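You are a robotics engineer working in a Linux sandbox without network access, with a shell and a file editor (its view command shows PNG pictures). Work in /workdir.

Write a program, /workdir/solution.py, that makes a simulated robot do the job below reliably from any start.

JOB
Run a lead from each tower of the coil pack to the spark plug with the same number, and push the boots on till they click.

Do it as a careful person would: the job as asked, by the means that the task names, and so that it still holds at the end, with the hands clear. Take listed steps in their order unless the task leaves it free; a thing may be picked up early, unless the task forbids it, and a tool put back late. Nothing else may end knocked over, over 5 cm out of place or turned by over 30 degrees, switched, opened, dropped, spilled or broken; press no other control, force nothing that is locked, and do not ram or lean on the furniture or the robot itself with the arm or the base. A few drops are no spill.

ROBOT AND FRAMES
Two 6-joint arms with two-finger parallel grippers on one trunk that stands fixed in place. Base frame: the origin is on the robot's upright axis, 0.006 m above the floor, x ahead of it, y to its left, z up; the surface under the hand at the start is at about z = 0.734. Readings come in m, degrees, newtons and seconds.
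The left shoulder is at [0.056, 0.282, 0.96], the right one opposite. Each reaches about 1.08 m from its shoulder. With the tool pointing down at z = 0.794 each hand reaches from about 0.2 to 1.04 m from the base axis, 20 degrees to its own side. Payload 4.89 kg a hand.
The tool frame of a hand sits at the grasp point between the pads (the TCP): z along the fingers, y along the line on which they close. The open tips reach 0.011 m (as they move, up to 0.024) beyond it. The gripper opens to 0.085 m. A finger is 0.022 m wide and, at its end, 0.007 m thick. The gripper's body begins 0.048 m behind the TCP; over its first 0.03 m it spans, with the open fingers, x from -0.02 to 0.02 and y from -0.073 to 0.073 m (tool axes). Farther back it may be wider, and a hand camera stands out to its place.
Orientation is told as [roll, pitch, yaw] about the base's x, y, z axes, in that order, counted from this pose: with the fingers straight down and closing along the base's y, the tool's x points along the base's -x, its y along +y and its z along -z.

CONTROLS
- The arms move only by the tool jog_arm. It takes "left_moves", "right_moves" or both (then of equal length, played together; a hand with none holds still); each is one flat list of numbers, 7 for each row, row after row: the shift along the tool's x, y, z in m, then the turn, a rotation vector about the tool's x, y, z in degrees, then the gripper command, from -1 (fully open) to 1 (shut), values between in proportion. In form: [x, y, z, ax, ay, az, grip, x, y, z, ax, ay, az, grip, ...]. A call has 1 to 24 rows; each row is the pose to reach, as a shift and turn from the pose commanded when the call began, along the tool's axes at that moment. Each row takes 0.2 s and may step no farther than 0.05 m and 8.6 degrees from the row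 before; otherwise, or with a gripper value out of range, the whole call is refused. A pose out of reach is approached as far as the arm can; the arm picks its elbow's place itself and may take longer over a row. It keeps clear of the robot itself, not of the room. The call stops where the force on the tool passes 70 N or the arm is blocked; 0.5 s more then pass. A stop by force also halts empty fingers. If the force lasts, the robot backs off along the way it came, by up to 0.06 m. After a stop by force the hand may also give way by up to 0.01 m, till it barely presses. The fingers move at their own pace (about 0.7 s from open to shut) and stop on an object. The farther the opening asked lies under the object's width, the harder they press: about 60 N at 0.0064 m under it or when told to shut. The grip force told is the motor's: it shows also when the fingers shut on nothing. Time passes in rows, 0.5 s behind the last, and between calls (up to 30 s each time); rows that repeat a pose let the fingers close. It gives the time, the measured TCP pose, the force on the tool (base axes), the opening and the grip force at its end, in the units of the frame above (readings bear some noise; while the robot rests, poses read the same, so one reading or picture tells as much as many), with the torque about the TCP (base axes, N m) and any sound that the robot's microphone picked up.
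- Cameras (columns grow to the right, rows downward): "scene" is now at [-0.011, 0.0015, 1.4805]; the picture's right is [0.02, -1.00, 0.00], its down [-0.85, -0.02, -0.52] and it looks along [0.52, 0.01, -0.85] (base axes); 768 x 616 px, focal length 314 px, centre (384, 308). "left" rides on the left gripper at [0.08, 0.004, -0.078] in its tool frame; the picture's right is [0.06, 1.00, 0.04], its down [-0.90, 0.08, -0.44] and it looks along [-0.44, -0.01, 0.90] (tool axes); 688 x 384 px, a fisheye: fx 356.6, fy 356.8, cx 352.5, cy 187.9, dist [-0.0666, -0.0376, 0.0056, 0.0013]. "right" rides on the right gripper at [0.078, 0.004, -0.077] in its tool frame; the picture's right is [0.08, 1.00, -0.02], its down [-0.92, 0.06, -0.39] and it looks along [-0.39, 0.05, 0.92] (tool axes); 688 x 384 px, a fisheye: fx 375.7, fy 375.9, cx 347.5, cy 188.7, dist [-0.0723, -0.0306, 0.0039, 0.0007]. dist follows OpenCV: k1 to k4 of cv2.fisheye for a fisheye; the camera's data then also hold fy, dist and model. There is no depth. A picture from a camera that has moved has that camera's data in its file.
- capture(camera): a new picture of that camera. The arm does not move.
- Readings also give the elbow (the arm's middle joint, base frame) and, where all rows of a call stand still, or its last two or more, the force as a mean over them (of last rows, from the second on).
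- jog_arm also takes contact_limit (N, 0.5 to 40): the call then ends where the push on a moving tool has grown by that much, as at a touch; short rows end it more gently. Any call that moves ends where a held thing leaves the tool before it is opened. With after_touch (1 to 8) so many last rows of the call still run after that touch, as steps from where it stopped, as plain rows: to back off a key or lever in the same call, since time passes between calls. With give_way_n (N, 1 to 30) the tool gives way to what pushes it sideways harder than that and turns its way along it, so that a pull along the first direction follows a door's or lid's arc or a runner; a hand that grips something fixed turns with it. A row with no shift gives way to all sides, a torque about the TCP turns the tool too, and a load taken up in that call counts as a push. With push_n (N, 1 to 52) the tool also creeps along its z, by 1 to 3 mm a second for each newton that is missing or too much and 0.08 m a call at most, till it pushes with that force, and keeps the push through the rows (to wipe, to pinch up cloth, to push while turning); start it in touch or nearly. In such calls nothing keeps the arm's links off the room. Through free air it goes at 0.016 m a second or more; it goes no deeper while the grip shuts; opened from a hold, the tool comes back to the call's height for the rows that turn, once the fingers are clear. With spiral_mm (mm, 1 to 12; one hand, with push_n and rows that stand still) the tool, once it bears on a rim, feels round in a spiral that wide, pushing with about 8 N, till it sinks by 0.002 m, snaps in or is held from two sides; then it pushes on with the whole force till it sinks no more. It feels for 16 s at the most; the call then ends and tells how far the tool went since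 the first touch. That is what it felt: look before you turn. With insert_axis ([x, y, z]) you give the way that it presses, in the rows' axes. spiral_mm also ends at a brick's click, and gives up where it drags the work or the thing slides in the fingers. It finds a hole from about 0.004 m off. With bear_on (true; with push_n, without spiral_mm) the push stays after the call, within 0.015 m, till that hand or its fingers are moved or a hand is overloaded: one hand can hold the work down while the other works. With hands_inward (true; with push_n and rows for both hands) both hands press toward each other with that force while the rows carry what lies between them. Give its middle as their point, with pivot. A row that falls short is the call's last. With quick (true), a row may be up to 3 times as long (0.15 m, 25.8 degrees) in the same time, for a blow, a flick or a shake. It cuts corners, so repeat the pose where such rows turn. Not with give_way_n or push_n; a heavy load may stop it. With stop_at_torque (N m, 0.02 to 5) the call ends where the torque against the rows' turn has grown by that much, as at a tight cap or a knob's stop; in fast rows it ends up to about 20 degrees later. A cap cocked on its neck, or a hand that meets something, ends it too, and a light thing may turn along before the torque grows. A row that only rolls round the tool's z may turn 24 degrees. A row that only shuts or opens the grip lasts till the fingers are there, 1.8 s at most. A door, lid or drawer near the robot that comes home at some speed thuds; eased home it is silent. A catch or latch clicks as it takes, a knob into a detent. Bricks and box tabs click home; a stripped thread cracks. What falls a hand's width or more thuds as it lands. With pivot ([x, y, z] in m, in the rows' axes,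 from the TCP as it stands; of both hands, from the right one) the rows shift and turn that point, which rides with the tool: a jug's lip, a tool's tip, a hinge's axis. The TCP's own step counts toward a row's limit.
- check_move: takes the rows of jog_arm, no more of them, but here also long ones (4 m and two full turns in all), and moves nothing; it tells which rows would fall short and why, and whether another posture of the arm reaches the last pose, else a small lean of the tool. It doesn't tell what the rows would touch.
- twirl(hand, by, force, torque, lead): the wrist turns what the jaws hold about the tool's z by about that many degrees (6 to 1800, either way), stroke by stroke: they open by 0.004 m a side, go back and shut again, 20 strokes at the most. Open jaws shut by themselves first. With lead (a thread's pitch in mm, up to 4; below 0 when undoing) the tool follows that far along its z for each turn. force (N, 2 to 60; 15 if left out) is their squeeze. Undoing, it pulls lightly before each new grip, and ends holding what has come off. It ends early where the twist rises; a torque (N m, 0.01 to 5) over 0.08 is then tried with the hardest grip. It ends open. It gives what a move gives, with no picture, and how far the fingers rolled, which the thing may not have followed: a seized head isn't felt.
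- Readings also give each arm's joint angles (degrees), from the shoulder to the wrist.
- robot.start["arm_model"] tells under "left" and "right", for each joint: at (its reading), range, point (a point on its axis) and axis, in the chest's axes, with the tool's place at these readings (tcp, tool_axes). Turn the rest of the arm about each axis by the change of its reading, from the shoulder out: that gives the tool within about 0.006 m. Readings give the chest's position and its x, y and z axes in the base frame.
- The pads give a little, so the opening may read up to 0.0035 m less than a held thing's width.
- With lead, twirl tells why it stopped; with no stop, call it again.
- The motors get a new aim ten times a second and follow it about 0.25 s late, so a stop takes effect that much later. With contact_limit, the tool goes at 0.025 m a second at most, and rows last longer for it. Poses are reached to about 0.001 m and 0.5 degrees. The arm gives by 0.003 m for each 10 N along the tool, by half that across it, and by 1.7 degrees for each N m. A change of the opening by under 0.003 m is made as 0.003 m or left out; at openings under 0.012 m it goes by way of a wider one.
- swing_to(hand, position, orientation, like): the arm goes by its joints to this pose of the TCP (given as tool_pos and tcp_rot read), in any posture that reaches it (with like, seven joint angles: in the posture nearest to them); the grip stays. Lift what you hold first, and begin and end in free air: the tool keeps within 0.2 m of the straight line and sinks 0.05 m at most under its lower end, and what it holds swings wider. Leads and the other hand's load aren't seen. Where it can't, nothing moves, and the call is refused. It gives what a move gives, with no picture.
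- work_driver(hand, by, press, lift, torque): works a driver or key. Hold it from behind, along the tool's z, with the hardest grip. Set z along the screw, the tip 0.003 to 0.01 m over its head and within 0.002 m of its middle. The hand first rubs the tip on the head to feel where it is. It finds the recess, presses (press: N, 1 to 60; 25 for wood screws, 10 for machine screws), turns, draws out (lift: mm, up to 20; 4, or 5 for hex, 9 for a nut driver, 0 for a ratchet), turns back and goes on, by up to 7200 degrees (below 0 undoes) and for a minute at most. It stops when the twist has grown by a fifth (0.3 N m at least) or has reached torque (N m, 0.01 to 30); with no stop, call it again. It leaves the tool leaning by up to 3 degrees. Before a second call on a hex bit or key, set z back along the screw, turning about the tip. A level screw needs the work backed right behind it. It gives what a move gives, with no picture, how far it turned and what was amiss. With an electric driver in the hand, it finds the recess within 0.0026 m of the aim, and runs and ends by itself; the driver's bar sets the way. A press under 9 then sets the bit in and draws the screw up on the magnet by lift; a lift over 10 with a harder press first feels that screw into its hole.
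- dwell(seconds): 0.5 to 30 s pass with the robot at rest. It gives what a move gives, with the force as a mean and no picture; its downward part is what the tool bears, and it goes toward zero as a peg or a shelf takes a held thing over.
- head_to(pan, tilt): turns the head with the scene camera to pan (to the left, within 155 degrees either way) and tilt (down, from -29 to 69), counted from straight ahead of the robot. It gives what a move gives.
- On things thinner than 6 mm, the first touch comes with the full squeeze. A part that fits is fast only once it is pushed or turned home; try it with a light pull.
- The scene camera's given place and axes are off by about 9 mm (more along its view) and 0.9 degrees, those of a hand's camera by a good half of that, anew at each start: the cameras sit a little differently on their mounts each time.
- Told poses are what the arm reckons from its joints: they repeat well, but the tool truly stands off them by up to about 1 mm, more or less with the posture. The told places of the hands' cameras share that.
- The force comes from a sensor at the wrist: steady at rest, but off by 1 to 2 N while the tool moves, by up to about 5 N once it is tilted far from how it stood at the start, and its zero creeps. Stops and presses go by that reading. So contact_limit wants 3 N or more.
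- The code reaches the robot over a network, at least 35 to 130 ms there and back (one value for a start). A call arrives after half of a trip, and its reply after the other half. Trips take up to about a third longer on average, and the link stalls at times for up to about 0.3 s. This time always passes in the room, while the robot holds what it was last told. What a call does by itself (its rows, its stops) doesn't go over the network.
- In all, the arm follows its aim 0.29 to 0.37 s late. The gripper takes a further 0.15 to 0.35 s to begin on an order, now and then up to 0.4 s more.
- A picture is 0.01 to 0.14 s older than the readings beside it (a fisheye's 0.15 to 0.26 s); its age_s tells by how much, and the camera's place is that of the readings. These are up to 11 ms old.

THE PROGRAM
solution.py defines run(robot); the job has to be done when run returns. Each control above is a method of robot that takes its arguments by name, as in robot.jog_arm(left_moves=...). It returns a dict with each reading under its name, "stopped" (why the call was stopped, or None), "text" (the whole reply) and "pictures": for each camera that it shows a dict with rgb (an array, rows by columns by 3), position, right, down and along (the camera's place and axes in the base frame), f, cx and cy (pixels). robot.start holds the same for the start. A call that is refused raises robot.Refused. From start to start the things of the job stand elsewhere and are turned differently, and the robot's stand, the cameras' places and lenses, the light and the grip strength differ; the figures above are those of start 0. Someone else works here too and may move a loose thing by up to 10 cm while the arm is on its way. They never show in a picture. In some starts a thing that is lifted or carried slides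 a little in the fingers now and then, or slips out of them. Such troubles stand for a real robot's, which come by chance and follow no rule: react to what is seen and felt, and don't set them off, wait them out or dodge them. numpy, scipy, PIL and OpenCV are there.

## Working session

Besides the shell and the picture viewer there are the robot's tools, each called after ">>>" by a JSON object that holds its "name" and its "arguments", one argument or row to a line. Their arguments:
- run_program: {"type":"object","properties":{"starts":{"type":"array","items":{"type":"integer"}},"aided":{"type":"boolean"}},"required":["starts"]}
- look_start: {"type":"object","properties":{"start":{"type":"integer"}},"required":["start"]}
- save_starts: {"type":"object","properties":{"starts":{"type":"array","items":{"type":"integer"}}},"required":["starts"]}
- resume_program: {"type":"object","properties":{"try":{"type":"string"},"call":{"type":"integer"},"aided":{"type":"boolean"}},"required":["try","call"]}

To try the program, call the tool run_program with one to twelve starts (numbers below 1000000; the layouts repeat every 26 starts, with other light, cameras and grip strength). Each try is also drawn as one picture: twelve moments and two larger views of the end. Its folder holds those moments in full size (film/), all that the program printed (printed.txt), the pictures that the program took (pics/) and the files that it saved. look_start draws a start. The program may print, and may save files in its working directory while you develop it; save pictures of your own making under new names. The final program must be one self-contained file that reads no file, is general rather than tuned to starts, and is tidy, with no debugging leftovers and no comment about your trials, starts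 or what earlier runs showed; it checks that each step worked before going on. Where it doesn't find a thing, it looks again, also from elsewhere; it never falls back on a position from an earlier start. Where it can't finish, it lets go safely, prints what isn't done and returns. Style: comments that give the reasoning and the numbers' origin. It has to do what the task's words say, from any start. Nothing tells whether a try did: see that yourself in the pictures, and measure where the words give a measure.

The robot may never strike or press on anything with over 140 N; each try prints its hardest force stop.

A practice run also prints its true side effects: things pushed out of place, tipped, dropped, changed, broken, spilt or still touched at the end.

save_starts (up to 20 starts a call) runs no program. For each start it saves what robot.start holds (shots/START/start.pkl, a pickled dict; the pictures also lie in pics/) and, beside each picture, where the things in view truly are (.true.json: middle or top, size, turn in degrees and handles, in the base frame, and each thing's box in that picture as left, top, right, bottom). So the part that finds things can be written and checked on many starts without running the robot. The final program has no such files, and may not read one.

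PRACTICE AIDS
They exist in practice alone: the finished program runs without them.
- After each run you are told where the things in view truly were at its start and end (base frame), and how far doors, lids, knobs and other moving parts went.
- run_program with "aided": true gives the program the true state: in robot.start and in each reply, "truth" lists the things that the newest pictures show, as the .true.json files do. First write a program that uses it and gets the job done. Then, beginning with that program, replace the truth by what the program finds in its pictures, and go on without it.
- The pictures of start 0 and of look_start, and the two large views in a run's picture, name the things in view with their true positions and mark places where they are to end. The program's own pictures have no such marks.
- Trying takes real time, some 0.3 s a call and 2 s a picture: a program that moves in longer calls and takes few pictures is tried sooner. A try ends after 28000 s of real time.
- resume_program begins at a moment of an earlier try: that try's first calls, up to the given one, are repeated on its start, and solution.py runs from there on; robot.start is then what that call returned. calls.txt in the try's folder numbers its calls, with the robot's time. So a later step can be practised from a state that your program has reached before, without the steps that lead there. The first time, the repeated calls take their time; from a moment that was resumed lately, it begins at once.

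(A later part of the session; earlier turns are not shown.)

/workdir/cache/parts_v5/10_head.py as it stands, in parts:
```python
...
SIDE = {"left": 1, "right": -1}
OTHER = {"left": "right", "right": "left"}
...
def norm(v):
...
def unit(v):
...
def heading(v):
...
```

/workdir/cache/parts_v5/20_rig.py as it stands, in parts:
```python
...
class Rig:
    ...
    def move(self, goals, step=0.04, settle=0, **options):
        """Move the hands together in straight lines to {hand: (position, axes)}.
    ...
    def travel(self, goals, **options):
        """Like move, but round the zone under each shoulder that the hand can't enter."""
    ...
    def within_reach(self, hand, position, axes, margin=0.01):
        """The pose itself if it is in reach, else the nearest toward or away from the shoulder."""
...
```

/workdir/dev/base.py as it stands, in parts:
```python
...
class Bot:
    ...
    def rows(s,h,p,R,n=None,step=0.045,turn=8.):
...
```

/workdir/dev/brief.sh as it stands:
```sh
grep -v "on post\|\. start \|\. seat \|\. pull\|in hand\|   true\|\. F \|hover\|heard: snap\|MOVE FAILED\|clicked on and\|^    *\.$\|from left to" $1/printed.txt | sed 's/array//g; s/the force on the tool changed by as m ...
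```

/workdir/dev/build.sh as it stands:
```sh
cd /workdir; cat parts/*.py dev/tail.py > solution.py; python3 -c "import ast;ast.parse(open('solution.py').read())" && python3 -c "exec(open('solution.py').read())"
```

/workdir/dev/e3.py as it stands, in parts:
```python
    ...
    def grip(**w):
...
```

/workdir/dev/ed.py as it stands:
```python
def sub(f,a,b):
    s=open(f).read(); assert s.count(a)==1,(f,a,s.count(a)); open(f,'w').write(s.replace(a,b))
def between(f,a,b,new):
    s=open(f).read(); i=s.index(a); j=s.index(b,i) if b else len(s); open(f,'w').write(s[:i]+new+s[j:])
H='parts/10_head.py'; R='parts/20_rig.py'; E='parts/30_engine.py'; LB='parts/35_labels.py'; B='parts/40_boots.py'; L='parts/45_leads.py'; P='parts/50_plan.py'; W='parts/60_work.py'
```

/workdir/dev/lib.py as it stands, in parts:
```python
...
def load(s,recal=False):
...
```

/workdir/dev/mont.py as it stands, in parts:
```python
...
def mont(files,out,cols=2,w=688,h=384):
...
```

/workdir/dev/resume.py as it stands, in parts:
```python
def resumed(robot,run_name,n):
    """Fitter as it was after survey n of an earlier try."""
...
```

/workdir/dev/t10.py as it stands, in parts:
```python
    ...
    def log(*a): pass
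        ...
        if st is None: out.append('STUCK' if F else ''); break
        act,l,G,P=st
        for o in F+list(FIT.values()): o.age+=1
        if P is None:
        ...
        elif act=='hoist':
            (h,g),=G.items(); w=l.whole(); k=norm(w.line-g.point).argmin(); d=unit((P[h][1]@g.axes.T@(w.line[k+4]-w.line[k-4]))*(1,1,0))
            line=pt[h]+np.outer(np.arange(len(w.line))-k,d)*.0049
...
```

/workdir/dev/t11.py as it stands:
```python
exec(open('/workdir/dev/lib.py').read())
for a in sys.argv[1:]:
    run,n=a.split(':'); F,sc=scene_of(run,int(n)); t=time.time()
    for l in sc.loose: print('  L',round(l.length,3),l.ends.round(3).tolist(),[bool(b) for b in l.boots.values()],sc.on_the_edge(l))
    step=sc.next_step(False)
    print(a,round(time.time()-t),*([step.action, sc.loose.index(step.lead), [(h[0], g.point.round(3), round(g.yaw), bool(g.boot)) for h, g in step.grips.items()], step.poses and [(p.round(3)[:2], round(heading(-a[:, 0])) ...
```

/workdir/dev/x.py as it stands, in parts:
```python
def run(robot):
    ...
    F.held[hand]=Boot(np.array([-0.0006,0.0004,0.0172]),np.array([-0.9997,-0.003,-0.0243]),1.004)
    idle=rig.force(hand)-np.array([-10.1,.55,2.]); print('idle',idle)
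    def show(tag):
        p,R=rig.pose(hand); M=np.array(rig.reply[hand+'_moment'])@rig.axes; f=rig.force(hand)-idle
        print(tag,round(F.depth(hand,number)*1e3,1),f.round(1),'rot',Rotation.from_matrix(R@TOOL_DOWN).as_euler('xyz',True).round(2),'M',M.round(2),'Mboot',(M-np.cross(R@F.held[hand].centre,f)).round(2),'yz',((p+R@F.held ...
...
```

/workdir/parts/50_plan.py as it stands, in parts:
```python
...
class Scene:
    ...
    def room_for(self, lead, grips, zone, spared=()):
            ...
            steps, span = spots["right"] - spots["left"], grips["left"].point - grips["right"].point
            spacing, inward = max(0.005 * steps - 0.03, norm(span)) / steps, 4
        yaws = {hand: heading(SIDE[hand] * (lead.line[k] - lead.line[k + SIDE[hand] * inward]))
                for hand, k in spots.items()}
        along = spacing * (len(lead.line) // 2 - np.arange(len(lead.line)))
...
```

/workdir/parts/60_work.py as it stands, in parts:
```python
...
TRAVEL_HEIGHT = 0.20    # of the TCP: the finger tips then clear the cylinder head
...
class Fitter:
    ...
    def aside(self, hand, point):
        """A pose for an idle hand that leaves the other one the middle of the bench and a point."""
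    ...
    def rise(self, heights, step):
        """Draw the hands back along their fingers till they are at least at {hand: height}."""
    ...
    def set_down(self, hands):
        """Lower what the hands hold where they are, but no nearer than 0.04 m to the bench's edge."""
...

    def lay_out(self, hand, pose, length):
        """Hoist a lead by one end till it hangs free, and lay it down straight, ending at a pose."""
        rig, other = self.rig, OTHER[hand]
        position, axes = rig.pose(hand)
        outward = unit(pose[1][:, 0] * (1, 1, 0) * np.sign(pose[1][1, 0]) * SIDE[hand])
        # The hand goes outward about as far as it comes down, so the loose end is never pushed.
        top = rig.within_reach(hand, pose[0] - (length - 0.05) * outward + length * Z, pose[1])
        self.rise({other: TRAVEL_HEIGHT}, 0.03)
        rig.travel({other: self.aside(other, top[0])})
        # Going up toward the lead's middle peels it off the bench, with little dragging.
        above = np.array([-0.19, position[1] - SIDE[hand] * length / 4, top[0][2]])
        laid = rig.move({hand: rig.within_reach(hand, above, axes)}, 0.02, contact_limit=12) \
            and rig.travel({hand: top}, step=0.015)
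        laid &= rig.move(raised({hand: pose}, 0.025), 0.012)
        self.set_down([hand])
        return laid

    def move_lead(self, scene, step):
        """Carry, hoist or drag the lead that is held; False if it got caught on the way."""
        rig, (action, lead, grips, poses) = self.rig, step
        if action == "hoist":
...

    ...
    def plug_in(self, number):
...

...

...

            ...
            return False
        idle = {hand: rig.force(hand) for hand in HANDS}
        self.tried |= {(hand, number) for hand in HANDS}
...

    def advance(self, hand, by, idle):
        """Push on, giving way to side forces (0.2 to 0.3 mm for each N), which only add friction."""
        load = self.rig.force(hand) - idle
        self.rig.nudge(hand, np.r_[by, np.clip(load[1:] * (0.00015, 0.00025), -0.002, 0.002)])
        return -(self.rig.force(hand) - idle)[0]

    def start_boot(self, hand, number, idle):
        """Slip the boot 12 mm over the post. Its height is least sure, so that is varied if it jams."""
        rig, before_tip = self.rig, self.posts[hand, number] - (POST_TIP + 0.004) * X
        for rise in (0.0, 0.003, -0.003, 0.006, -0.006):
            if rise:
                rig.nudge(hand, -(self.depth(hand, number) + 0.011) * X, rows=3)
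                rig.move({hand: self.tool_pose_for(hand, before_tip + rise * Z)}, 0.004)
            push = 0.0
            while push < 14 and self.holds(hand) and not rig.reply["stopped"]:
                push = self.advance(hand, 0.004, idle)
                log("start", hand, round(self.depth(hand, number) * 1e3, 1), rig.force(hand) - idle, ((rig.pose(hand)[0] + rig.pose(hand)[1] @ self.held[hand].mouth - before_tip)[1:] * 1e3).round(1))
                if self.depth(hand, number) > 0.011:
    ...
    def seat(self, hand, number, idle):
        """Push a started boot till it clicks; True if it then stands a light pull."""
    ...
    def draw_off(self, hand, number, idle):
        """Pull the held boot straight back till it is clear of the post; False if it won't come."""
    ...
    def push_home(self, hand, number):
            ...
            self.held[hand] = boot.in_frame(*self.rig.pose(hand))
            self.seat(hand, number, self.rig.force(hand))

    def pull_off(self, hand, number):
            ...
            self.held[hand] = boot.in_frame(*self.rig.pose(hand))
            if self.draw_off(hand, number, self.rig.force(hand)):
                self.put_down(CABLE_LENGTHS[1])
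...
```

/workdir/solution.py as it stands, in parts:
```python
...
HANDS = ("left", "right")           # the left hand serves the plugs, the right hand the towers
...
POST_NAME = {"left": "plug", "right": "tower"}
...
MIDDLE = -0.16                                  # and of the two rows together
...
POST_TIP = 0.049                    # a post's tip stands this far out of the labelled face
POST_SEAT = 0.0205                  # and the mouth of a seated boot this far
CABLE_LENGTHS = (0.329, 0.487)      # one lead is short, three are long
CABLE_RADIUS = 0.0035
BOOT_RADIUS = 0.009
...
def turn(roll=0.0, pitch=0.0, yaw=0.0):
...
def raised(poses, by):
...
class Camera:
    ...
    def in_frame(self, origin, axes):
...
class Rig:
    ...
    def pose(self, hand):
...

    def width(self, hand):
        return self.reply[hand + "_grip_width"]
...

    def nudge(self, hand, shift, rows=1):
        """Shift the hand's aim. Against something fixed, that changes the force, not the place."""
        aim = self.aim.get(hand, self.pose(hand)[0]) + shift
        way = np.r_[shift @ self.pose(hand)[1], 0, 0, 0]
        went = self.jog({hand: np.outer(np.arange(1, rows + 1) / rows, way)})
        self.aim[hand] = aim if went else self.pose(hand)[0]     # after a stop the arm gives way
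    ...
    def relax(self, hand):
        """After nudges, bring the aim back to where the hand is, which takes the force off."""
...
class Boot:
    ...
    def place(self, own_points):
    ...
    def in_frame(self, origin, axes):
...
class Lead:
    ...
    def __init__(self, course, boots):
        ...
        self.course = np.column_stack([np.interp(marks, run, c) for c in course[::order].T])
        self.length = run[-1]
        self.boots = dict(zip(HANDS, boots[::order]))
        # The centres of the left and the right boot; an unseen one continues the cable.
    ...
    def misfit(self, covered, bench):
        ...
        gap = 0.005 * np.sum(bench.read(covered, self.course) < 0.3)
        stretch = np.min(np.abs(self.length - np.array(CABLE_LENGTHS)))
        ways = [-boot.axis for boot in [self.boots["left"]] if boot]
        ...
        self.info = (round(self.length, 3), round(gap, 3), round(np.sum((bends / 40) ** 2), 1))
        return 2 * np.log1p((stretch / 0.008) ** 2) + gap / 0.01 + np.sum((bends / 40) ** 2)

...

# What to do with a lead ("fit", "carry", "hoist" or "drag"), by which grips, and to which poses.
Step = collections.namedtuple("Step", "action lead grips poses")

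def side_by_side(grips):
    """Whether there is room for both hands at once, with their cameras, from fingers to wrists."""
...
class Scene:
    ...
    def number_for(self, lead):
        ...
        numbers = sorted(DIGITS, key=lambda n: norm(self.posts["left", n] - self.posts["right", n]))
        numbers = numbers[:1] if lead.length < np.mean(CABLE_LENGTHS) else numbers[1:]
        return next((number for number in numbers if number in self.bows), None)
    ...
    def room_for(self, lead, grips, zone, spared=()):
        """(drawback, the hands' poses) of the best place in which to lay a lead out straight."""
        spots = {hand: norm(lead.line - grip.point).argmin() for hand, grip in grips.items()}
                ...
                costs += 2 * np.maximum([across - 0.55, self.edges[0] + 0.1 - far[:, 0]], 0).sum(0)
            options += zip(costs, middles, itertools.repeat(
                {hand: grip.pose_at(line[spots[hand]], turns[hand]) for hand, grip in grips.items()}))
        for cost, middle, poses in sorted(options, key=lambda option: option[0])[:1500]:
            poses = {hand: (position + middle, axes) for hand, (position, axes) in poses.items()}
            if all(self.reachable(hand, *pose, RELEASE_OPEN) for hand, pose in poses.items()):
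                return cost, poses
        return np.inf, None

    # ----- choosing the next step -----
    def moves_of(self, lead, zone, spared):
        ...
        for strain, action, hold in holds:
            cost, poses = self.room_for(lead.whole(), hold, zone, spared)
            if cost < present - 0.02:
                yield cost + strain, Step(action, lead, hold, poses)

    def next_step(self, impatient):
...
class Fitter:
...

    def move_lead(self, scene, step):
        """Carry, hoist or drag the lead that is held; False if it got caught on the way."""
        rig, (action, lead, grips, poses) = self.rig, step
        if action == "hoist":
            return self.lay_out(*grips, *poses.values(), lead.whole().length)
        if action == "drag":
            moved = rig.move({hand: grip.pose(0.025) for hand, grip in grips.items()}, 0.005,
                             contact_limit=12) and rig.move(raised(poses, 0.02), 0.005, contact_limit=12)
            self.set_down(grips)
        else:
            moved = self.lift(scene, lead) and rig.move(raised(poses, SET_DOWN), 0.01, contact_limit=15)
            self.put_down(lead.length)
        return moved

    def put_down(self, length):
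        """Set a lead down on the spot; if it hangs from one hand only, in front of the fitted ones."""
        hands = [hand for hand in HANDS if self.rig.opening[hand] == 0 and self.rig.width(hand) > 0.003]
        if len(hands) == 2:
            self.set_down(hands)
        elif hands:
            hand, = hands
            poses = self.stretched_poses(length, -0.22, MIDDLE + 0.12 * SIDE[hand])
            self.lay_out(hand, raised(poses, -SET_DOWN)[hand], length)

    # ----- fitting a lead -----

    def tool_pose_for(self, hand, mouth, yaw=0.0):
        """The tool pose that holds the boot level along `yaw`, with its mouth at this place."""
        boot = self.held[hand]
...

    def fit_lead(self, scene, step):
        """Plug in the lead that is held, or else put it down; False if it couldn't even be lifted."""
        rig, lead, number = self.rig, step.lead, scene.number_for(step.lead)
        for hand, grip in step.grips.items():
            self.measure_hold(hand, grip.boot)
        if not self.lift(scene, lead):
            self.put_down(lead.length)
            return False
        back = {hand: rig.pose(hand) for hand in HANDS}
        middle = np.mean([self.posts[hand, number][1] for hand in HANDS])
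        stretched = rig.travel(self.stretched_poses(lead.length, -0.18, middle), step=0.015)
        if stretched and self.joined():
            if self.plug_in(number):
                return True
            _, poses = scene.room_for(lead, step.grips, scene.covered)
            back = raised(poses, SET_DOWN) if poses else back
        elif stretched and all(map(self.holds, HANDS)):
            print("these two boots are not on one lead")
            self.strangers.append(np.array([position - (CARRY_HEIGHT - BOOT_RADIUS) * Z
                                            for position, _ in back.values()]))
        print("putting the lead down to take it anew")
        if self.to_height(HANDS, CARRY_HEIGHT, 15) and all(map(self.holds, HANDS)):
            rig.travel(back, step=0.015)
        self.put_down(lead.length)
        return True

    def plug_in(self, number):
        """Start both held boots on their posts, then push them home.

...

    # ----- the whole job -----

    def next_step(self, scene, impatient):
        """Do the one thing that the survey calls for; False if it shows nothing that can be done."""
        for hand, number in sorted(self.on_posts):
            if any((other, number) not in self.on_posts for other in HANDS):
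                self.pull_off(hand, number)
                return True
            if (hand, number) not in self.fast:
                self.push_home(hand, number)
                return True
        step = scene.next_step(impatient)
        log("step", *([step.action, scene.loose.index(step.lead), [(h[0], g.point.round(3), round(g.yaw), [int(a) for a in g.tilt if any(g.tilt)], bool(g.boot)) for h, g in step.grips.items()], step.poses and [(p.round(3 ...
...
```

```bash
cd /workdir && python3 - <<'E'
exec(open('dev/ed.py').read())
sub(R,'''    def width(self, hand):''','''    def load(self, hand):
        """The force on the tool and its torque about the TCP, as two rows."""
        return np.array([self.force(hand), self.reply[hand + "_moment"] @ self.axes])

    def width(self, hand):''')
sub(R,'''    def nudge(self, hand, shift, rows=1):
        """Shift the hand's aim. Against something fixed, that changes the force, not the place."""
        aim = self.aim.get(hand, self.pose(hand)[0]) + shift
        way = np.r_[shift @ self.pose(hand)[1], 0, 0, 0]
''','''    def nudge(self, hand, shift, twist=(0, 0, 0), rows=1):
        """Shift the hand's aim. Against something fixed, that changes the force, not the place."""
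        aim = self.aim.get(hand, self.pose(hand)[0]) + shift
        way = np.array([shift, twist]) @ self.pose(hand)[1]
''')
between(W,"    def advance(","    def start_boot(",'''    def advance(self, hand, by, idle):
        """Push on by a step; returns the push (N). `idle` is the load that the hand bore in the air.

        Side forces, and torque that cocks the boot on the post, would only add friction. So the
        hand yields to them by about what the arm gives: 0.2 mm for each N, 1.5 degrees for each N m.
        """
        rig = self.rig
        force, torque = rig.load(hand) - idle
        torque -= np.cross(rig.pose(hand)[1] @ self.held[hand].centre, force)
        rig.nudge(hand, np.r_[by, np.clip(force[1:] * (0.00015, 0.00025), -0.002, 0.002)],
                  np.clip(torque * (0, 1.5, 1.5), -0.6, 0.6))
        return (idle - rig.load(hand))[0, 0]

''')
s=open(W).read()
s=s.replace("idle = {hand: rig.force(hand) for hand in HANDS}","idle = {hand: rig.load(hand) for hand in HANDS}")
s=s.replace("self.seat(hand, number, self.rig.force(hand))","self.seat(hand, number, self.rig.load(hand))").replace("self.draw_off(hand, number, self.rig.force(hand))","self.draw_off(hand, number, self.rig.load(hand))")
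s=s.replace("rig.force(hand) - idle,","(rig.load(hand) - idle).ravel().round(2),").replace("rig.force(hand) - idle)\n","(rig.load(hand) - idle).ravel().round(2))\n")
open(W,'w').write(s)
sub('dev/x.py',"idle=rig.force(hand)-np.array([-10.1,.55,2.])","idle=np.array([rig.force(hand)-np.array([-10.1,.55,2.]),[0,0,0]])")
sub('dev/x.py',"f=rig.force(hand)-idle","f=rig.force(hand)-idle[0]")
E
grep -n "idle" parts/60_work.py | cut -c1-140 | head -30; cat parts/*.py dev/tail.py dev/resume.py dev/x.py > solution.py
```

```text
147:        """A pose for an idle hand that leaves the other one the middle of the bench and a point."""
320:        idle = rig.force("right")
325:            log("pull", round(norm(rig.pose("left")[0] - rig.pose("right")[0]), 4), rig.force("right") - idle)
326:            if (rig.force("right") - idle) @ apart > 2.0:
328:        taut = (rig.force("right") - idle) @ apart > 2.0
379:        idle = {hand: rig.load(hand) for hand in HANDS}
382:        if all(self.start_boot(hand, number, idle[hand]) for hand in HANDS) and all(
383:                self.seat(hand, number, idle[hand]) or self.is_threaded(hand) for hand in HANDS):
386:        return not all([self.draw_off(hand, number, idle[hand]) for hand in filter(self.holds, HANDS)])
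393:    def advance(self, hand, by, idle):
394:        """Push on by a step; returns the push (N). `idle` is the load that the hand bore in the air.
400:        force, torque = rig.load(hand) - idle
404:        return (idle - rig.load(hand))[0, 0]
406:    def start_boot(self, hand, number, idle):
415:                push = self.advance(hand, 0.004, idle)
416:                log("start", hand, round(self.depth(hand, number) * 1e3, 1), (rig.load(hand) - idle).ravel().round(2), ((rig.pose(hand)[
423:    def seat(self, hand, number, idle):
432:            push = self.advance(hand, min(0.0025, (64 - push) * 0.00015), idle)
433:            log("seat", hand, round(self.depth(hand, number) * 1e3, 1), (rig.load(hand) - idle).ravel().round(2))
438:        log("seated", hand, rig.clicks - clicks, round(push), round(self.depth(hand, number) * 1e3, 1), (rig.load(hand) - idle).ravel().
444:            pull = -self.advance(hand, -0.001, idle)
470:    def draw_off(self, hand, number, idle):
476:            if self.advance(hand, -0.003, idle) < -55:
521:        fewest, idle_rounds, searches = len(self.undone()), 0, 0
524:            if idle_rounds == 20:
526:            searches = 0 if self.next_step(scene, impatient=idle_rounds >= 13) else searches + 1
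531:            idle_rounds = 0 if len(self.undone()) < fewest else idle_rounds + 1
```

>>> {"name": "resume_program", "arguments": {
  "try": "024_start63",
  "call": 329
}}

```text
start 63: the program ran to its end; ended at 503 s after 8 calls; force stops 0; side effects: wj lead2 a is still touched; wj lead2 b is still touched; picture: runs/026_start63/film.png
truly, at the start (base frame, m): plug lead middle [0.449, -0.071, 0.741]; lead boot middle [0.396, 0.176, 0.746], turned 21.0 degrees; lead boot middle [0.445, -0.334, 0.745], turned 177.0 degrees; plug lead middle [0.494, -0.161, 0.741]; lead boot middle [0.522, 0.101, 0.745], turned -10.0 degrees; lead boot middle [0.522, -0.423, 0.745], turned 66.0 degrees; plug lead middle [0.621, 0.073, 0.741]; lead boot middle [0.561, 0.333, 0.745], turned -168.0 degrees; lead boot middle [0.679, -0.186, 0.745], turned 15.0 degrees; plug lead middle [0.586, 0.067, 0.744]; lead boot middle [0.631, 0.247, 0.745], turned -18.0 degrees; lead boot middle [0.547, -0.116, 0.745], turned 173.0 degrees; lead chart middle [1.0, -0.315, 0.871], turned -81.0 degrees
truly, at the end (base frame, m): plug lead middle [0.443, -0.07, 0.741]; lead boot middle [0.396, 0.176, 0.746], turned 20.0 degrees; lead boot middle [0.446, -0.332, 0.745], turned -175.0 degrees; plug lead middle [0.57, -0.006, 0.784]; lead boot middle [0.64, 0.197, 0.796], turned -164.0 degrees; lead boot middle [0.694, -0.179, 0.797], turned -62.0 degrees; plug lead middle [0.579, -0.147, 0.775]; lead boot middle [0.663, 0.038, 0.796], turned 168.0 degrees; lead boot middle [0.712, -0.298, 0.796], turned -116.0 degrees; plug lead middle [0.57, -0.394, 0.741]; lead boot middle [0.517, -0.216, 0.745], turned 23.0 degrees; lead chart middle [1.0, -0.315, 0.871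], turned -81.0 degrees
                                                                                                                                                                                                                                                                                                                                                                                                                                                                                                                                                                                                                                                                                                                                                                                                                                                                                                                                                                                                                                                                                                                                                                                                                                                                                                                                                                                                                                                                                                                                                                                                                                                                                                                                                                                                                                                                                                                                                                                                                                                                                                                                                                                                                                                                                                                                                                                                                                                                        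                                                                                                                          .
```

```bash
cd /workdir && d=$(ls -td runs/* | head -1); echo $d; cut -c1-170 $d/printed.txt
```

```text
runs/026_start63
idle [[0.1884 0.7801 0.3   ]
 [0.     0.     0.    ]]
0 12.6 [-10.1   0.6   2. ] rot [0.2  1.8  0.18] M [-0.01 -0.04 -0.05] Mboot [-0.02 -0.21 -0.05] yz [-0.1  0.5] 0 None
0 14.6 [-11.5  -0.9   2.1] rot [-0.    1.7   0.08] M [-0.04  0.08 -0.09] Mboot [-0.03 -0.12 -0.09] yz [0.  0.8] 0 None
1 17.6 [-8.2 -0.9  0.7] rot [-0.1   1.5  -0.02] M [-0.04 -0.   -0.08] Mboot [-0.03 -0.15 -0.08] yz [0.2 0.8] 0 None
2 18.2 [-12.6   1.6   0.3] rot [ 0.    1.6  -0.42] M [-0.03  0.09 -0.02] Mboot [-0.05 -0.12 -0.03] yz [0.3 0.8] 0 None
3 20.1 [-17.8  -0.3   1.2] rot [-0.2   1.5  -0.52] M [-0.04  0.13 -0.06] Mboot [-0.04 -0.18 -0.07] yz [0.2 0.5] 0 None
4 20.3 [-25.7  -0.6   3.1] rot [ 0.    1.7  -0.62] M [-0.08  0.23 -0.08] Mboot [-0.07 -0.21 -0.09] yz [0.2 0.6] 0 None
5 21.7 [-25.9  -0.2   0.9] rot [-0.2   1.6  -0.72] M [ 0.02  0.25 -0.09] Mboot [ 0.02 -0.19 -0.1 ] yz [0.3 0.6] 0 None
6 24.7 [-25.2  -0.3   0.6] rot [ 0.1   1.3  -0.72] M [-0.01  0.25 -0.05] Mboot [-0.01 -0.18 -0.06] yz [0.1 0.7] 0 None
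  . REPLY 502.6 None ['heard: snap'] [('right', array([-0.0462, -0.2604,  0.0771]), array([-23.7,   0.2,  -1.3]), 0.0179)]
7 27.4 [-23.9  -0.6  -1.6] rot [ 0.2   0.9  -0.82] M [-0.06  0.29 -0.06] Mboot [-0.05 -0.12 -0.07] yz [0.5 0.4] 1 None
                                                                                                                                                                          
```

```bash
cd /workdir && awk '/=== survey 1/,/=== survey 3/' runs/024_start56/printed.txt | grep -v " L \|plans\|moves" | sed 's/array//g' | cut -c1-330; python3 - <<'E'
import sys; sys.path.insert(0,'dev')
from mont import mont
mont(['runs/024_start49/map00.png','runs/024_start49/map01.png','runs/024_start62/map00.png','runs/024_start62/map06.png','runs/024_start62/map07.png','runs/024_start56/map01.png','runs/024_start56/map02.png','runs/024_start56/map03.png','runs/024_start63/map03.png','runs/024_start63/map04.png','runs/024_start44/map01.png','runs/024_start44/map02.png'],'view/a.jpg',3,560,196)
E
awk '$2>60 && $2<112' runs/024_start49/calls.txt | awk '{printf "%s:%s ", $1,$2}'
```

```text
=== survey 1 robot 100 real 172 MB 378
  . step drag 0 [('r', ([-0.023, -0.464,  0.01 ]), 77, [], True)] [(([-0.17 , -0.464]), 77)]
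  . hover right [-0.     -0.0002  0.    ] 0.94
  . widths [0.0176] [([0.5681, 0.278 , 0.7   ])]
=== survey 2 robot 153 real 241 MB 378
  . step carry 0 [('l', ([-0.057, -0.172,  0.005]), 64, [-4, 0, 0], False), ('r', ([-0.171, -0.464,  0.009]), -106, [], True)] [(([-0.132, -0.163]), 88), (([-0.13 , -0.476]), -90)]
  . hover right [-0.0003  0.      0.    ] 0.95
  . widths [0.0064, 0.0176] [([0.0725, 0.2115, 0.1   ]), ([ 0.1124, -0.0858,  0.7   ])]
  . REPLY 172.4 stopped in row 7 (right hand): the held thing left the tool; the commanded pose is now the measured one [] [('left', ([-0.0925, -0.1712,  0.0416]), ([ 0.3, -0.1, -0.6]), 0.0064), ('right', ([-0.2048, -0.4634,  0.0417]), ([ 0.7, -0. ,  0.4]), 0.0)]
  . MOVE FAILED 172.4 [('left', ([-0.1187, -0.1719,  0.042 ]), ([ 0.012,  0.023, -0.002,  0.   ,  0.   ,  0.   ])), ('right', ([-0.2308, -0.4633,  0.0414]), ([-0.007, -0.025,  0.   ,  0.   ,  0.   ,  0.   ]))]
  . REPLY 207.0 stopped in row 8 (left hand): the force on the tool changed by as much as was asked; the commanded pose now li [] [('left', ([-0.2196,  0.1367,  0.0409]), ([-0.4, -0.1,  0.9]), 0.0064)]
  . MOVE FAILED 207.0 [('left', ([-0.2204,  0.1372,  0.029 ]), ([-0.001,  0.001,  0.012, -0.   , -0.1  ,  0.1  ]))]
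  . CAUGHT
=== survey 3 robot 229 real 378 MB 378
47:61.2 48:62.7 49:63.6 50:83.2 51:84.7 52:88.6 53:94.1 54:99.6 55:101.0 56:101.9 57:102.8 58:105.5 59:107.0 60:108.3 61:110.0 62:111.9 
```

View /workdir/view/a.jpg

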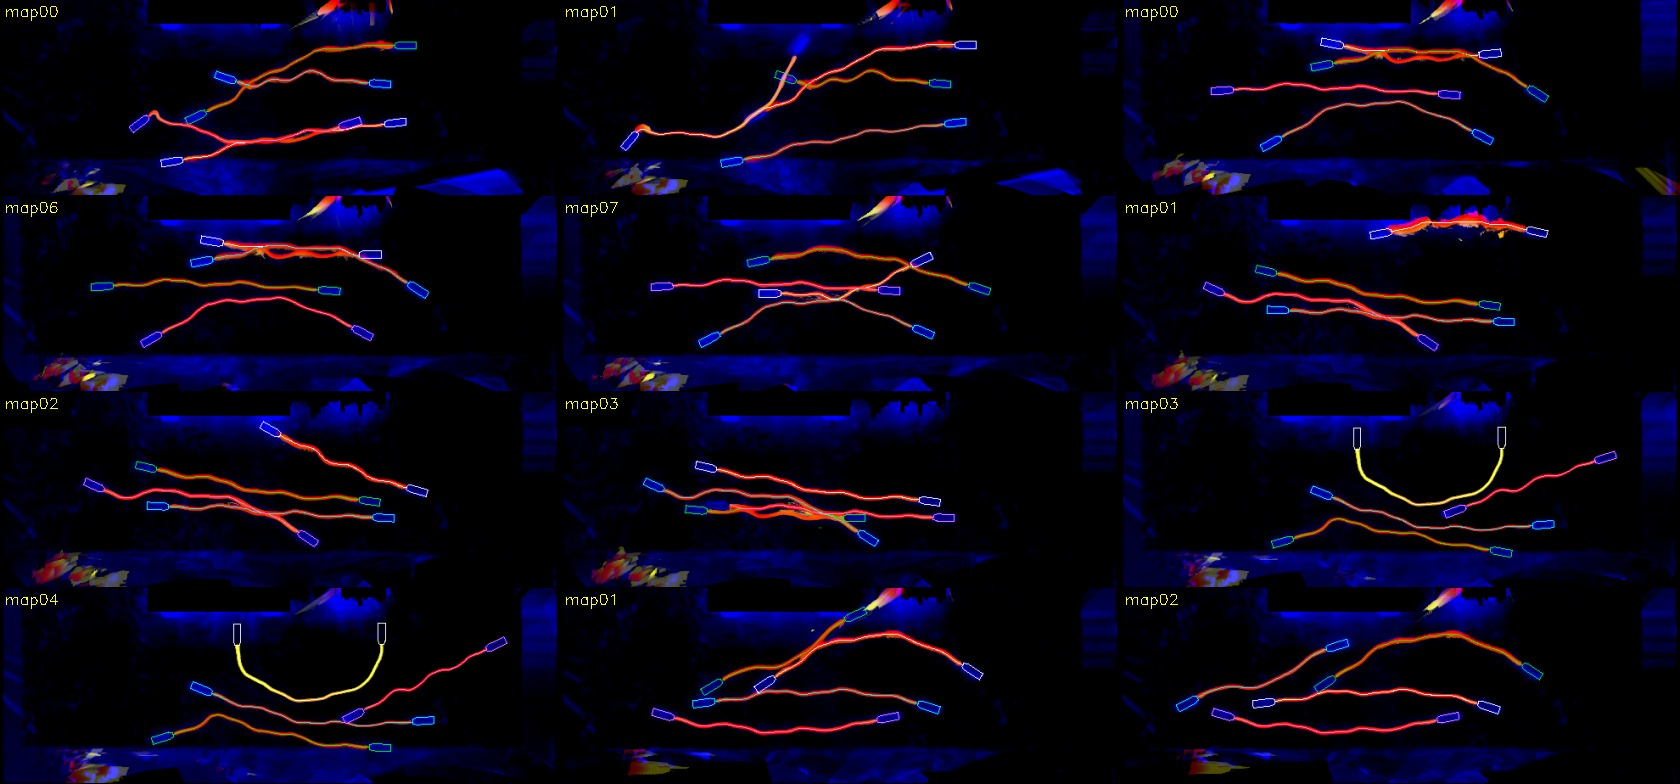

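```bash
cd /workdir && python3 - <<'E'
exec(open('dev/ed.py').read())
sub(P,'''        yaws = {hand: heading(SIDE[hand] * (lead.line[k] - lead.line[k + SIDE[hand] * inward]))
''','''        yaws = {hand: heading(SIDE[hand] * (lead.line[k] - lead.line[k::SIDE[hand]][:inward][-1]))
''')
sub(P,"max(0.005 * steps - 0.03, norm(span)) / steps, 4","max(0.005 * steps - 0.03, norm(span)) / steps, 5")
between(W,"    def lay_out(","    def move_lead(",'''    def lay_out(self, hand, pose, length):
        """Hoist a lead by one end till it hangs free, and lay it down straight, ending at a pose."""
        rig, other = self.rig, OTHER[hand]
        start = rig.pose(hand)
        outward = unit(pose[0] - far_end)
        # The hand comes down on a quarter circle round the loose end. With more slack, the
        # springy cable would buckle sideways.
        arc = [rig.within_reach(hand, pose[0] + length * (np.cos(a) * Z - (1 - np.sin(a)) * outward),
                                pose[1], 0.003) for a in np.radians([0, 30, 60, 86])]
        self.rise({other: TRAVEL_HEIGHT}, 0.03)
        rig.travel({other: self.aside(other, arc[0][0])})
        # Going up toward the lead's middle peels it off the bench, with little dragging.
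        above = np.array([-0.19, start[0][1] - SIDE[hand] * length / 4, arc[0][0][2]])
        free = rig.move({hand: rig.within_reach(hand, above, start[1])}, 0.02, contact_limit=12)
        for stage in arc if free else [start]:
            rig.travel({hand: stage}, step=0.015)
        self.set_down([hand])
        return free

''')
E
grep -n "lay_out\|Step(" parts/*.py | cut -c1-170
```

```text
parts/50_plan.py:290:                yield 0.2 + 0.2 * strain - 0.3 * norm(lead.ends - grip.point).min(), Step(
parts/50_plan.py:295:                yield cost + strain, Step(action, lead, hold, poses)
parts/50_plan.py:317:        fits = [Step("fit", goal, grips, None) for _, goal, grips, _, _ in plans if grips]
parts/50_plan.py:320:                return Step("fit", goal, grips, None)
parts/60_work.py:257:    def lay_out(self, hand, pose, length):
parts/60_work.py:280:            return self.lay_out(*grips, *poses.values(), lead.whole().length)
parts/60_work.py:298:            self.lay_out(hand, raised(poses, -SET_DOWN)[hand], length)
```

```bash
cd /workdir && python3 - <<'E'
exec(open('dev/ed.py').read())
between(W,"    def lay_out(","    def move_lead(",'''    def lay_out(self, place, length):
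        """Hoist a lead by one end till it hangs free, and lay it down straight in a Place."""
        rig, ((hand, (position, axes)),) = self.rig, place.poses.items()
        start, other = rig.pose(hand), OTHER[hand]
        # The hand will go outward about as far as it comes down, so the loose end is never pushed.
        sweep = (length - 0.03) * SIDE[hand] * place.direction
        top = rig.within_reach(hand, position - sweep + length * Z, axes)
        self.rise({other: TRAVEL_HEIGHT}, 0.03)
        rig.travel({other: self.aside(other, top[0])})
        # Going up toward the lead's middle peels it off the bench, with little dragging.
        above = np.array([-0.19, start[0][1] - SIDE[hand] * length / 4, top[0][2]])
        free = rig.move({hand: rig.within_reach(hand, above, start[1])}, 0.02, contact_limit=12)
        if free:
            rig.travel({hand: top}, step=0.015)
        rig.move(raised(place.poses, 0.025) if free else {hand: start}, 0.012)
        self.set_down([hand])
        return free

''')
between(W,"    def move_lead(","    # ----- fitting a lead",'''    def move_lead(self, scene, step):
        """Carry, hoist or drag the lead that is held; False if it got caught on the way."""
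        rig, (action, lead, grips, place) = self.rig, step
        if action == "hoist":
            return self.lay_out(place, lead.whole().length)
        if action == "drag":
            lifted = {hand: grip.pose(0.025) for hand, grip in grips.items()}
            moved = rig.move(lifted, 0.005, contact_limit=12) \\
                and rig.move(raised(place.poses, 0.02), 0.005, contact_limit=12)
            self.set_down(grips)
        else:
            moved = self.lift(scene, lead) \\
                and rig.move(raised(place.poses, SET_DOWN), 0.01, contact_limit=15)
            self.put_down(lead.length)
        return moved

    def put_down(self, length):
        """Set a lead down on the spot, or before the fitted ones if it hangs from one hand only."""
        hands = [hand for hand in HANDS
                 if self.rig.opening[hand] == 0 and self.rig.width(hand) > 0.003]
        if len(hands) == 2:
            self.set_down(hands)
        elif hands:
            hand, = hands
            pose = self.stretched_poses(length, -0.22, MIDDLE + 0.12 * SIDE[hand])[hand]
            self.lay_out(Place(0.0, raised({hand: pose}, -SET_DOWN), Y), length)

''')
sub(W,'''            _, poses = scene.room_for(lead, step.grips, scene.covered)
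            back = raised(poses, SET_DOWN) if poses else back
''','''            place = scene.room_for(lead, step.grips, scene.covered)
            back = raised(place.poses, SET_DOWN) if place else back
''')
sub(W,"step.poses and [(p.round(3)[:2], round(heading(-a[:, 0]))) for p, a in step.poses.values()]]","*([[(p.round(3)[:2], round(heading(-a[:, 0]))) for p, a in step.place.poses.values()], round(heading(step.place.direction))] if step.place else [])]")
between(P,"# What to do with a lead","def side_by_side",'''# Where to lay a lead: how poor the place is, the hands' poses there, and the way to its left end.
Place = collections.namedtuple("Place", "drawback poses direction")
# What to do with a lead ("fit", "carry", "hoist" or "drag"), by which grips, and to which Place.
Step = collections.namedtuple("Step", "action lead grips place")


''')
sub(P,'''"""(drawback, the hands' poses) of the best place in which to lay a lead out straight."""''','''"""The best Place in which to lay a lead out straight with these grips, or None."""''')
sub(P,'''            options += zip(costs, middles, itertools.repeat(
                {hand: grip.pose_at(line[spots[hand]], turns[hand]) for hand, grip in grips.items()}))
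        for cost, middle, poses in sorted(options, key=lambda option: option[0])[:1500]:
''','''            poses = {hand: grips[hand].pose_at(line[k], turns[hand]) for hand, k in spots.items()}
            options += [(cost, middle, poses, swing) for cost, middle in zip(costs, middles)]
        for cost, middle, poses, swing in sorted(options, key=lambda option: option[0])[:1500]:
''')
sub(P,'''                return cost, poses
        return np.inf, None
''','''                return Place(cost, poses, turn(yaw=swing) @ Y)
        return None
''')
sub(P,'''                yield 0.2 + 0.2 * strain - 0.3 * norm(lead.ends - grip.point).min(), Step(
                    "drag", lead, {grip.hand: grip}, {grip.hand: grip.pose_at(grip.point + way * X, 0)})
''','''                # The nearer to an end it is taken, the straighter it will lie.
                place = Place(0.2 - 0.3 * norm(lead.ends - grip.point).min(),
                              {grip.hand: grip.pose_at(grip.point + way * X, 0)}, Y)
                yield place.drawback + 0.2 * strain, Step("drag", lead, {grip.hand: grip}, place)
''')
sub(P,"The nearer to an end it is taken, the straighter it will lie.","Taken near its middle, both of its ends follow.")
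sub(P,'''            cost, poses = self.room_for(lead.whole(), hold, zone, spared)
            if cost < present - 0.02:
                yield cost + strain, Step(action, lead, hold, poses)
''','''            place = self.room_for(lead.whole(), hold, zone, spared)
            if place and place.drawback < present - 0.03:
                yield place.drawback + strain, Step(action, lead, hold, place)
''')
# seating
sub(W,'''        if all(self.start_boot(hand, number, idle[hand]) for hand in HANDS) and all(
                self.seat(hand, number, idle[hand]) or self.is_threaded(hand) for hand in HANDS):
            return True
        # Only a boot that has clicked withstands this, and then it is safe to leave.
        return not all([self.draw_off(hand, number, idle[hand]) for hand in filter(self.holds, HANDS)])
''','''        if all(self.start_boot(hand, number, idle[hand]) for hand in HANDS) \\
                and all(self.seat(hand, number, idle[hand]) for hand in HANDS):
            return True
        # A lead that won't come off again is safe to leave; the next survey shows what it needs.
        return not all(self.draw_back(hand, number, idle[hand]) for hand in HANDS if self.holds(hand))
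''')
between(W,"    def seat(","    # ----- the whole job",'''    def seat(self, hand, number, idle):
        """Push a started boot till it clicks; True if it did, and then stands a light pull."""
        rig = self.rig
        clicks, push = rig.clicks, 0.0
        for _ in range(40):
            # The click comes up to 2 mm short of the seat, so one more step follows it. Far past
            # the seat it is the fingers that slide. The arm gives 0.15 mm for each N, so steps
            # are cut to stay under the 70 N at which the robot would stop by itself.
            last = rig.clicks > clicks
            push = self.advance(hand, min(0.0025, (67 - push) * 0.00015), idle)
            log("seat", hand, round(self.depth(hand, number) * 1e3, 1), (rig.load(hand) - idle).ravel().round(2))
            if last or rig.reply["stopped"] or self.depth(hand, number) > SEAT_DEPTH + 0.006:
                break
        rig.relax(hand)
        log("seated", hand, rig.clicks - clicks, round(push), round(self.depth(hand, number) * 1e3, 1), (rig.load(hand) - idle).ravel().round(2))
        if rig.clicks == clicks:
            return False
        depth = self.depth(hand, number)
        for _ in range(10):
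            pull = -self.advance(hand, -0.001, idle)
            if self.depth(hand, number) < depth - 0.003:
                break
            if pull > 3:
                self.fast.add((hand, number))
                print(f"{POST_NAME[hand]} {number}: click heard; the boot stands a pull of {pull:.0f} N")
                break
        rig.relax(hand)
        return (hand, number) in self.fast

    def draw_back(self, hand, number, idle, depth=-0.015):
        """Pull the held boot back to a depth, by default clear of the post; False if it won't come."""
        self.fast.discard((hand, number))
        for _ in range(40):
            if self.depth(hand, number) < depth:
                return self.holds(hand)
            pull = -self.advance(hand, -0.003, idle)
            log("back", hand, round(self.depth(hand, number) * 1e3, 1), round(pull))
            if pull > 55:
                break
        self.rig.relax(hand)
        return False

    def mend(self, hand, number):
        """Deal with a boot that is on its post, but without a click or without its other end."""
        boot = self.on_posts[hand, number]
        if not self.take({hand: Grip(hand, boot.centre, 0.0, boot=boot)}):
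            return
        self.held[hand], idle = boot.in_frame(*self.rig.pose(hand)), self.rig.load(hand)
        if (OTHER[hand], number) not in self.on_posts:
            if self.draw_back(hand, number, idle):
                self.put_down(CABLE_LENGTHS[1])
        # The catch begins 19 mm down the post; from before it, the boot will click anew.
        elif self.draw_back(hand, number, idle, 0.017):
            self.seat(hand, number, idle)

''')
between(W,"        for hand, number in sorted(self.on_posts):","        step = scene.next_step",'''        for hand, number in sorted(self.on_posts):
            if (hand, number) not in self.fast or (OTHER[hand], number) not in self.on_posts:
                log("mend", hand, number)
                self.mend(hand, number)
                return True
''')
sub(H,'''POST_SEAT = 0.0205                  # and the mouth of a seated boot this far
''','''POST_SEAT = 0.0205                  # and the mouth of a seated boot this far
SEAT_DEPTH = POST_TIP - POST_SEAT
''')
sub('dev/t10.py',"act,l,G,P=st\n","act,l,G,PL=st; P=PL and PL.poses\n")
sub('dev/t10.py',"d=unit((P[h][1]@g.axes.T@(w.line[k+4]-w.line[k-4]))*(1,1,0))","d=-PL.direction")
sub('dev/t11.py',"step.poses and [(p.round(3)[:2], round(heading(-a[:, 0]))) for p, a in step.poses.values()]","step.place and [(p.round(3)[:2], round(heading(-a[:, 0])),round(heading(step.place.direction))) for p, a in step.place.poses.values()]")
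E
python3 dev/t11.py 024_start49:1; tail -3 runs/024_start63/calls.txt
cat > dev/x.py <<'E'
def run(robot):
    F=resumed(robot,'024_start63',8); rig=F.rig
    F.fast-={('right',1),('right',4),('left',2)}
    F.set_up=lambda:F.pictures(SURVEY_VIEWS)
    F.work()
    # leave a lead hanging by one boot
    b=F.on_posts['right',2]; F.take({'right':Grip('right',b.centre,0.,boot=b)}); F.held['right']=b.in_frame(*rig.pose('right'))
    print(F.draw_back('right',2,rig.load('right'),-.04)); F.let_go()
    F.work()
    print(F.undone(),' '*2500+'.')
E
cat parts/*.py dev/tail.py dev/resume.py dev/x.py > solution.py
```

```text
  L 0.814 [[-0.27, 0.354, 0.009], [-0.045, -0.438, 0.009]] [True, True] False
  L 0.329 [[-0.122, -0.013, 0.01], [-0.136, -0.377, 0.009]] [True, True] False
  L 0.49 [[-0.321, 0.114, 0.009], [-0.228, -0.413, 0.009]] [True, True] True
  L 0.116 [[-0.195, 0.033, 0.027], [-0.051, -0.048, 0.015]] [False, False] False
  . plans [(3, 0, False, [2, 1], []), (1, 0, False, [3, 2], []), (0, 0, True, [3, 2, 1], [3, 1]), (2, 0, False, [3, 1], [])]
  . moves [(np.float64(0.192), 1, 'drag'), (np.float64(0.072), 1, 'hoist'), (np.float64(-0.492), 2, 'carry'), (np.float64(-0.299), 2, 'hoist'), (np.float64(-0.419), 2, 'hoist')]
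024_start49:1 3 carry 2 [('l', array([-0.321,  0.114,  0.009]), 100, True), ('r', array([-0.228, -0.413,  0.009]), -83, True)] [(array([-0.267,  0.042]), 102, 102), (array([-0.153, -0.481]), -78, 102)]
545 742.5 s jog_arm
546 742.6 s capture
547 742.7 s capture
```

```bash
cd /workdir && python3 - <<'E'
exec(open('dev/ed.py').read())
sub(L,'''        self.length = run[-1]
''','''        self.length = run[-1]       # as traced; the true one is the nearer of the two made
        self.true_length = min(CABLE_LENGTHS, key=lambda made: abs(made - self.length))
''')
sub(L,"stretch = np.min(np.abs(self.length - np.array(CABLE_LENGTHS)))","stretch = abs(self.length - self.true_length)")
sub(L,"        return 2 * np.log1p((stretch / 0.008) ** 2) + gap / 0.01 + np.sum((bends / 40) ** 2)","        return 2 * np.log1p((stretch / 0.008) ** 2) + stretch / 0.04 + gap / 0.01 \\\n            + np.sum((bends / 40) ** 2)")
sub(P,"if lead.length < np.mean(CABLE_LENGTHS) else","if lead.true_length == CABLE_LENGTHS[0] else")
between(W,"    def fit_lead(","    def plug_in(",'''    def fit_lead(self, scene, step):
        """Plug in the lead that is held, or else put it down; False if it got caught on the way."""
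        rig, lead, number = self.rig, step.lead, scene.number_for(step.lead)
        for hand, grip in step.grips.items():
            self.measure_hold(hand, grip.boot)
        if not self.lift(scene, lead):
            self.put_down(lead.true_length)
            return False
        back = {hand: rig.pose(hand) for hand in HANDS}
        middle = np.mean([self.posts[hand, number][1] for hand in HANDS])
        free = rig.travel(self.stretched_poses(lead.true_length, -0.18, middle),
                          step=0.015, contact_limit=15)
        if free and self.joined():
            if self.plug_in(number):
                return True
            place = scene.room_for(lead, step.grips, scene.covered)
            back = raised(place.poses, SET_DOWN) if place else back
        elif free and all(map(self.holds, HANDS)):
            print("these two boots are not on one lead")
            self.strangers.append(np.array([position - (CARRY_HEIGHT - BOOT_RADIUS) * Z
                                            for position, _ in back.values()]))
        print("putting the lead down to take it anew")
        if self.to_height(HANDS, CARRY_HEIGHT, 15) and all(map(self.holds, HANDS)):
            rig.travel(back, step=0.015, contact_limit=15)
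        self.put_down(lead.true_length)
        return free

''')
sub(W,"lead.whole().length)","lead.whole().true_length)")
sub(W,"            self.put_down(lead.length)\n        return moved","            self.put_down(lead.true_length)\n        return moved")
E
cat parts/*.py dev/tail.py dev/resume.py dev/x.py > solution.py
```

```text
(no output)
```

>>> {"name": "resume_program", "arguments": {
  "try": "024_start63",
  "call": 547
}}

```text
start 63: the program ran to its end; ended at 1196 s after 367 calls; force stops 0; side effects: none; picture: runs/027_start63/film.png
truly, at the start (base frame, m): plug lead middle [0.449, -0.071, 0.741]; lead boot middle [0.396, 0.176, 0.746], turned 21.0 degrees; lead boot middle [0.445, -0.334, 0.745], turned 177.0 degrees; plug lead middle [0.494, -0.161, 0.741]; lead boot middle [0.522, 0.101, 0.745], turned -10.0 degrees; lead boot middle [0.522, -0.423, 0.745], turned 66.0 degrees; plug lead middle [0.621, 0.073, 0.741]; lead boot middle [0.561, 0.333, 0.745], turned -168.0 degrees; lead boot middle [0.679, -0.186, 0.745], turned 15.0 degrees; plug lead middle [0.586, 0.067, 0.744]; lead boot middle [0.631, 0.247, 0.745], turned -18.0 degrees; lead boot middle [0.547, -0.116, 0.745], turned 173.0 degrees; lead chart middle [1.0, -0.315, 0.871], turned -81.0 degrees
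truly, at the end (base frame, m): plug lead middle [0.584, -0.087, 0.785]; lead boot middle [0.652, 0.118, 0.796], turned -75.0 degrees; lead boot middle [0.706, -0.258, 0.796], turned -86.0 degrees; plug lead middle [0.57, -0.006, 0.781]; lead boot middle [0.64, 0.196, 0.796], turned -8.0 degrees; lead boot middle [0.694, -0.179, 0.796], turned -96.0 degrees; plug lead middle [0.58, -0.147, 0.772]; lead boot middle [0.663, 0.038, 0.796], turned 13.0 degrees; lead boot middle [0.712, -0.298, 0.796], turned -131.0 degrees; plug lead middle [0.596, -0.144, 0.788]; lead boot middle [0.674, -0.041, 0.796], turned -28.0 degrees; lead boot middle [0.7, -0.219, 0.796], turned 158.0 degrees
                                                                                                                                                                                                                                                                                                                                                                                                                                                                                                                                                                                                                                                                                                                                                                                                                                                                                                                                                                                                                                                                                                                                                                                                                                                                                                                                                                                                                                                                                                                                                                                                                                                                                                                                                                           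                                                                                                                                                                                                                                                                                                                                                                                                                                                                                                                                                                                                                                                                                                                                                                                                                       .
```

```bash
cd /workdir && d=$(ls -td runs/* | head -1); echo $d; sh dev/brief.sh $d 200 | grep -v "plans\|moves\|widths" | sed 's/ \. back \(.\)[a-z]*/b/' | awk '/^b/{printf "%s ",$0; next}{print}'
```

```text
runs/027_start63
=== survey 0 robot 756 real 382 MB 231
 . mend left 2
b 24.5 9 b 24.5 18 b 24.4 27 b 24.5 36 b 22.8 39 b 18.4 33  . REPLY 776.3 None ['heard: pop'] ['left' [-0.07 0.039 0.0768] [1.4 1.1 2.3] 0.0179]
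b 3.5 1  . seated left 1 45 24.4 [-2.33 -0.07 -3.2 -0.06 0.19 -0.02]
plug 2: click heard; the boot stands a pull of 6 N
=== survey 1 robot 818 real 470 MB 236
 . mend right 1
b 21.5 10 b 21.4 20 b 21.4 29 b 21.5 39 b 17.9 32 b 3.3 2  . seated right 1 34 25.0 [ 0.96 -1.05 -3.8 -0. 0.19 0.01]
tower 1: click heard; the boot stands a pull of 4 N
=== survey 2 robot 878 real 556 MB 236
 . mend right 4
b 23.5 10 b 23.5 19 b 23.5 29 b 23.4 37 b 19.8 35 b 4.9 0  . seated right 1 44 25.3 [ 0.45 -1.08 -0.2 -0.05 0.17 0.12]
tower 4: click heard; the boot stands a pull of 3 N
=== survey 3 robot 939 real 634 MB 236
b 24.6 10 b 24.5 19 b 24.5 30 b 24.4 39 b 21.3 34 b 11.7 13  . REPLY 959.8 None ['heard: pop'] ['right' [-0.069 -0.3405 0.0763] [0.8 0.3 3.3] 0.0179]
b 4.3 2 b 0.5 0 b -2.5 0 b -5.9 0 b -8.4 0 b -11.5 1 b -14.3 1 b -17.6 0 b -20.7 0 b -24.3 0 b -26.9 1 b -29.3 0 b -32.6 1 b -35.4 0 b -38.7 1 b -41.5 0 True
=== survey 4 robot 996 real 725 MB 236
 . L 0.464 [[-0.049 0.04 0.06 ] 0 [-0.128 -0.363 0.011] -58]
 . mend left 2
b 25.5 7 b 25.5 18 b 25.5 24 b 25.5 33 b 24.6 39 b 20.4 34  . REPLY 1016.8 None ['heard: pop'] ['left' [-0.0694 0.0393 0.0769] [1.6 1. 2.3] 0.0179]
b 4.8 1 b 1.6 1 b -1.4 0 b -4.5 1 b -7.4 0 b -10.5 1 b -13.4 1 b -16.7 1 === survey 5 robot 1090 real 887 MB 236
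 . L 0.488 [[-0.22 0.221 0.009] 92 [-0.27 -0.3 0.009] -91]
 . step fit 0 ['l' [-0.22 0.221 0.009] 92 [] True 'r' [-0.27 -0.3 0.009] -91 [] True]
 . shift left -0.8
 . shift right -0.2
 . seated left 1 32 28.8 [-2.84 -0.09 0.4 -0.06 0.18 -0.02]
plug 2: click heard; the boot stands a pull of 4 N
 . seated right 1 43 28.5 [-2.09 0.2 0.8 -0. 0.26 0.04]
tower 2: click heard; the boot stands a pull of 3 N
=== survey 6 robot 1195 real 1077 MB 239
[] .
```

```bash
cd /workdir && sh dev/build.sh && rm -rf cache/parts_v5 && cp -r parts cache/parts_v5 && df -h . | tail -1
```

```text
/dev/vda        252G   14G   68G  17% /
```

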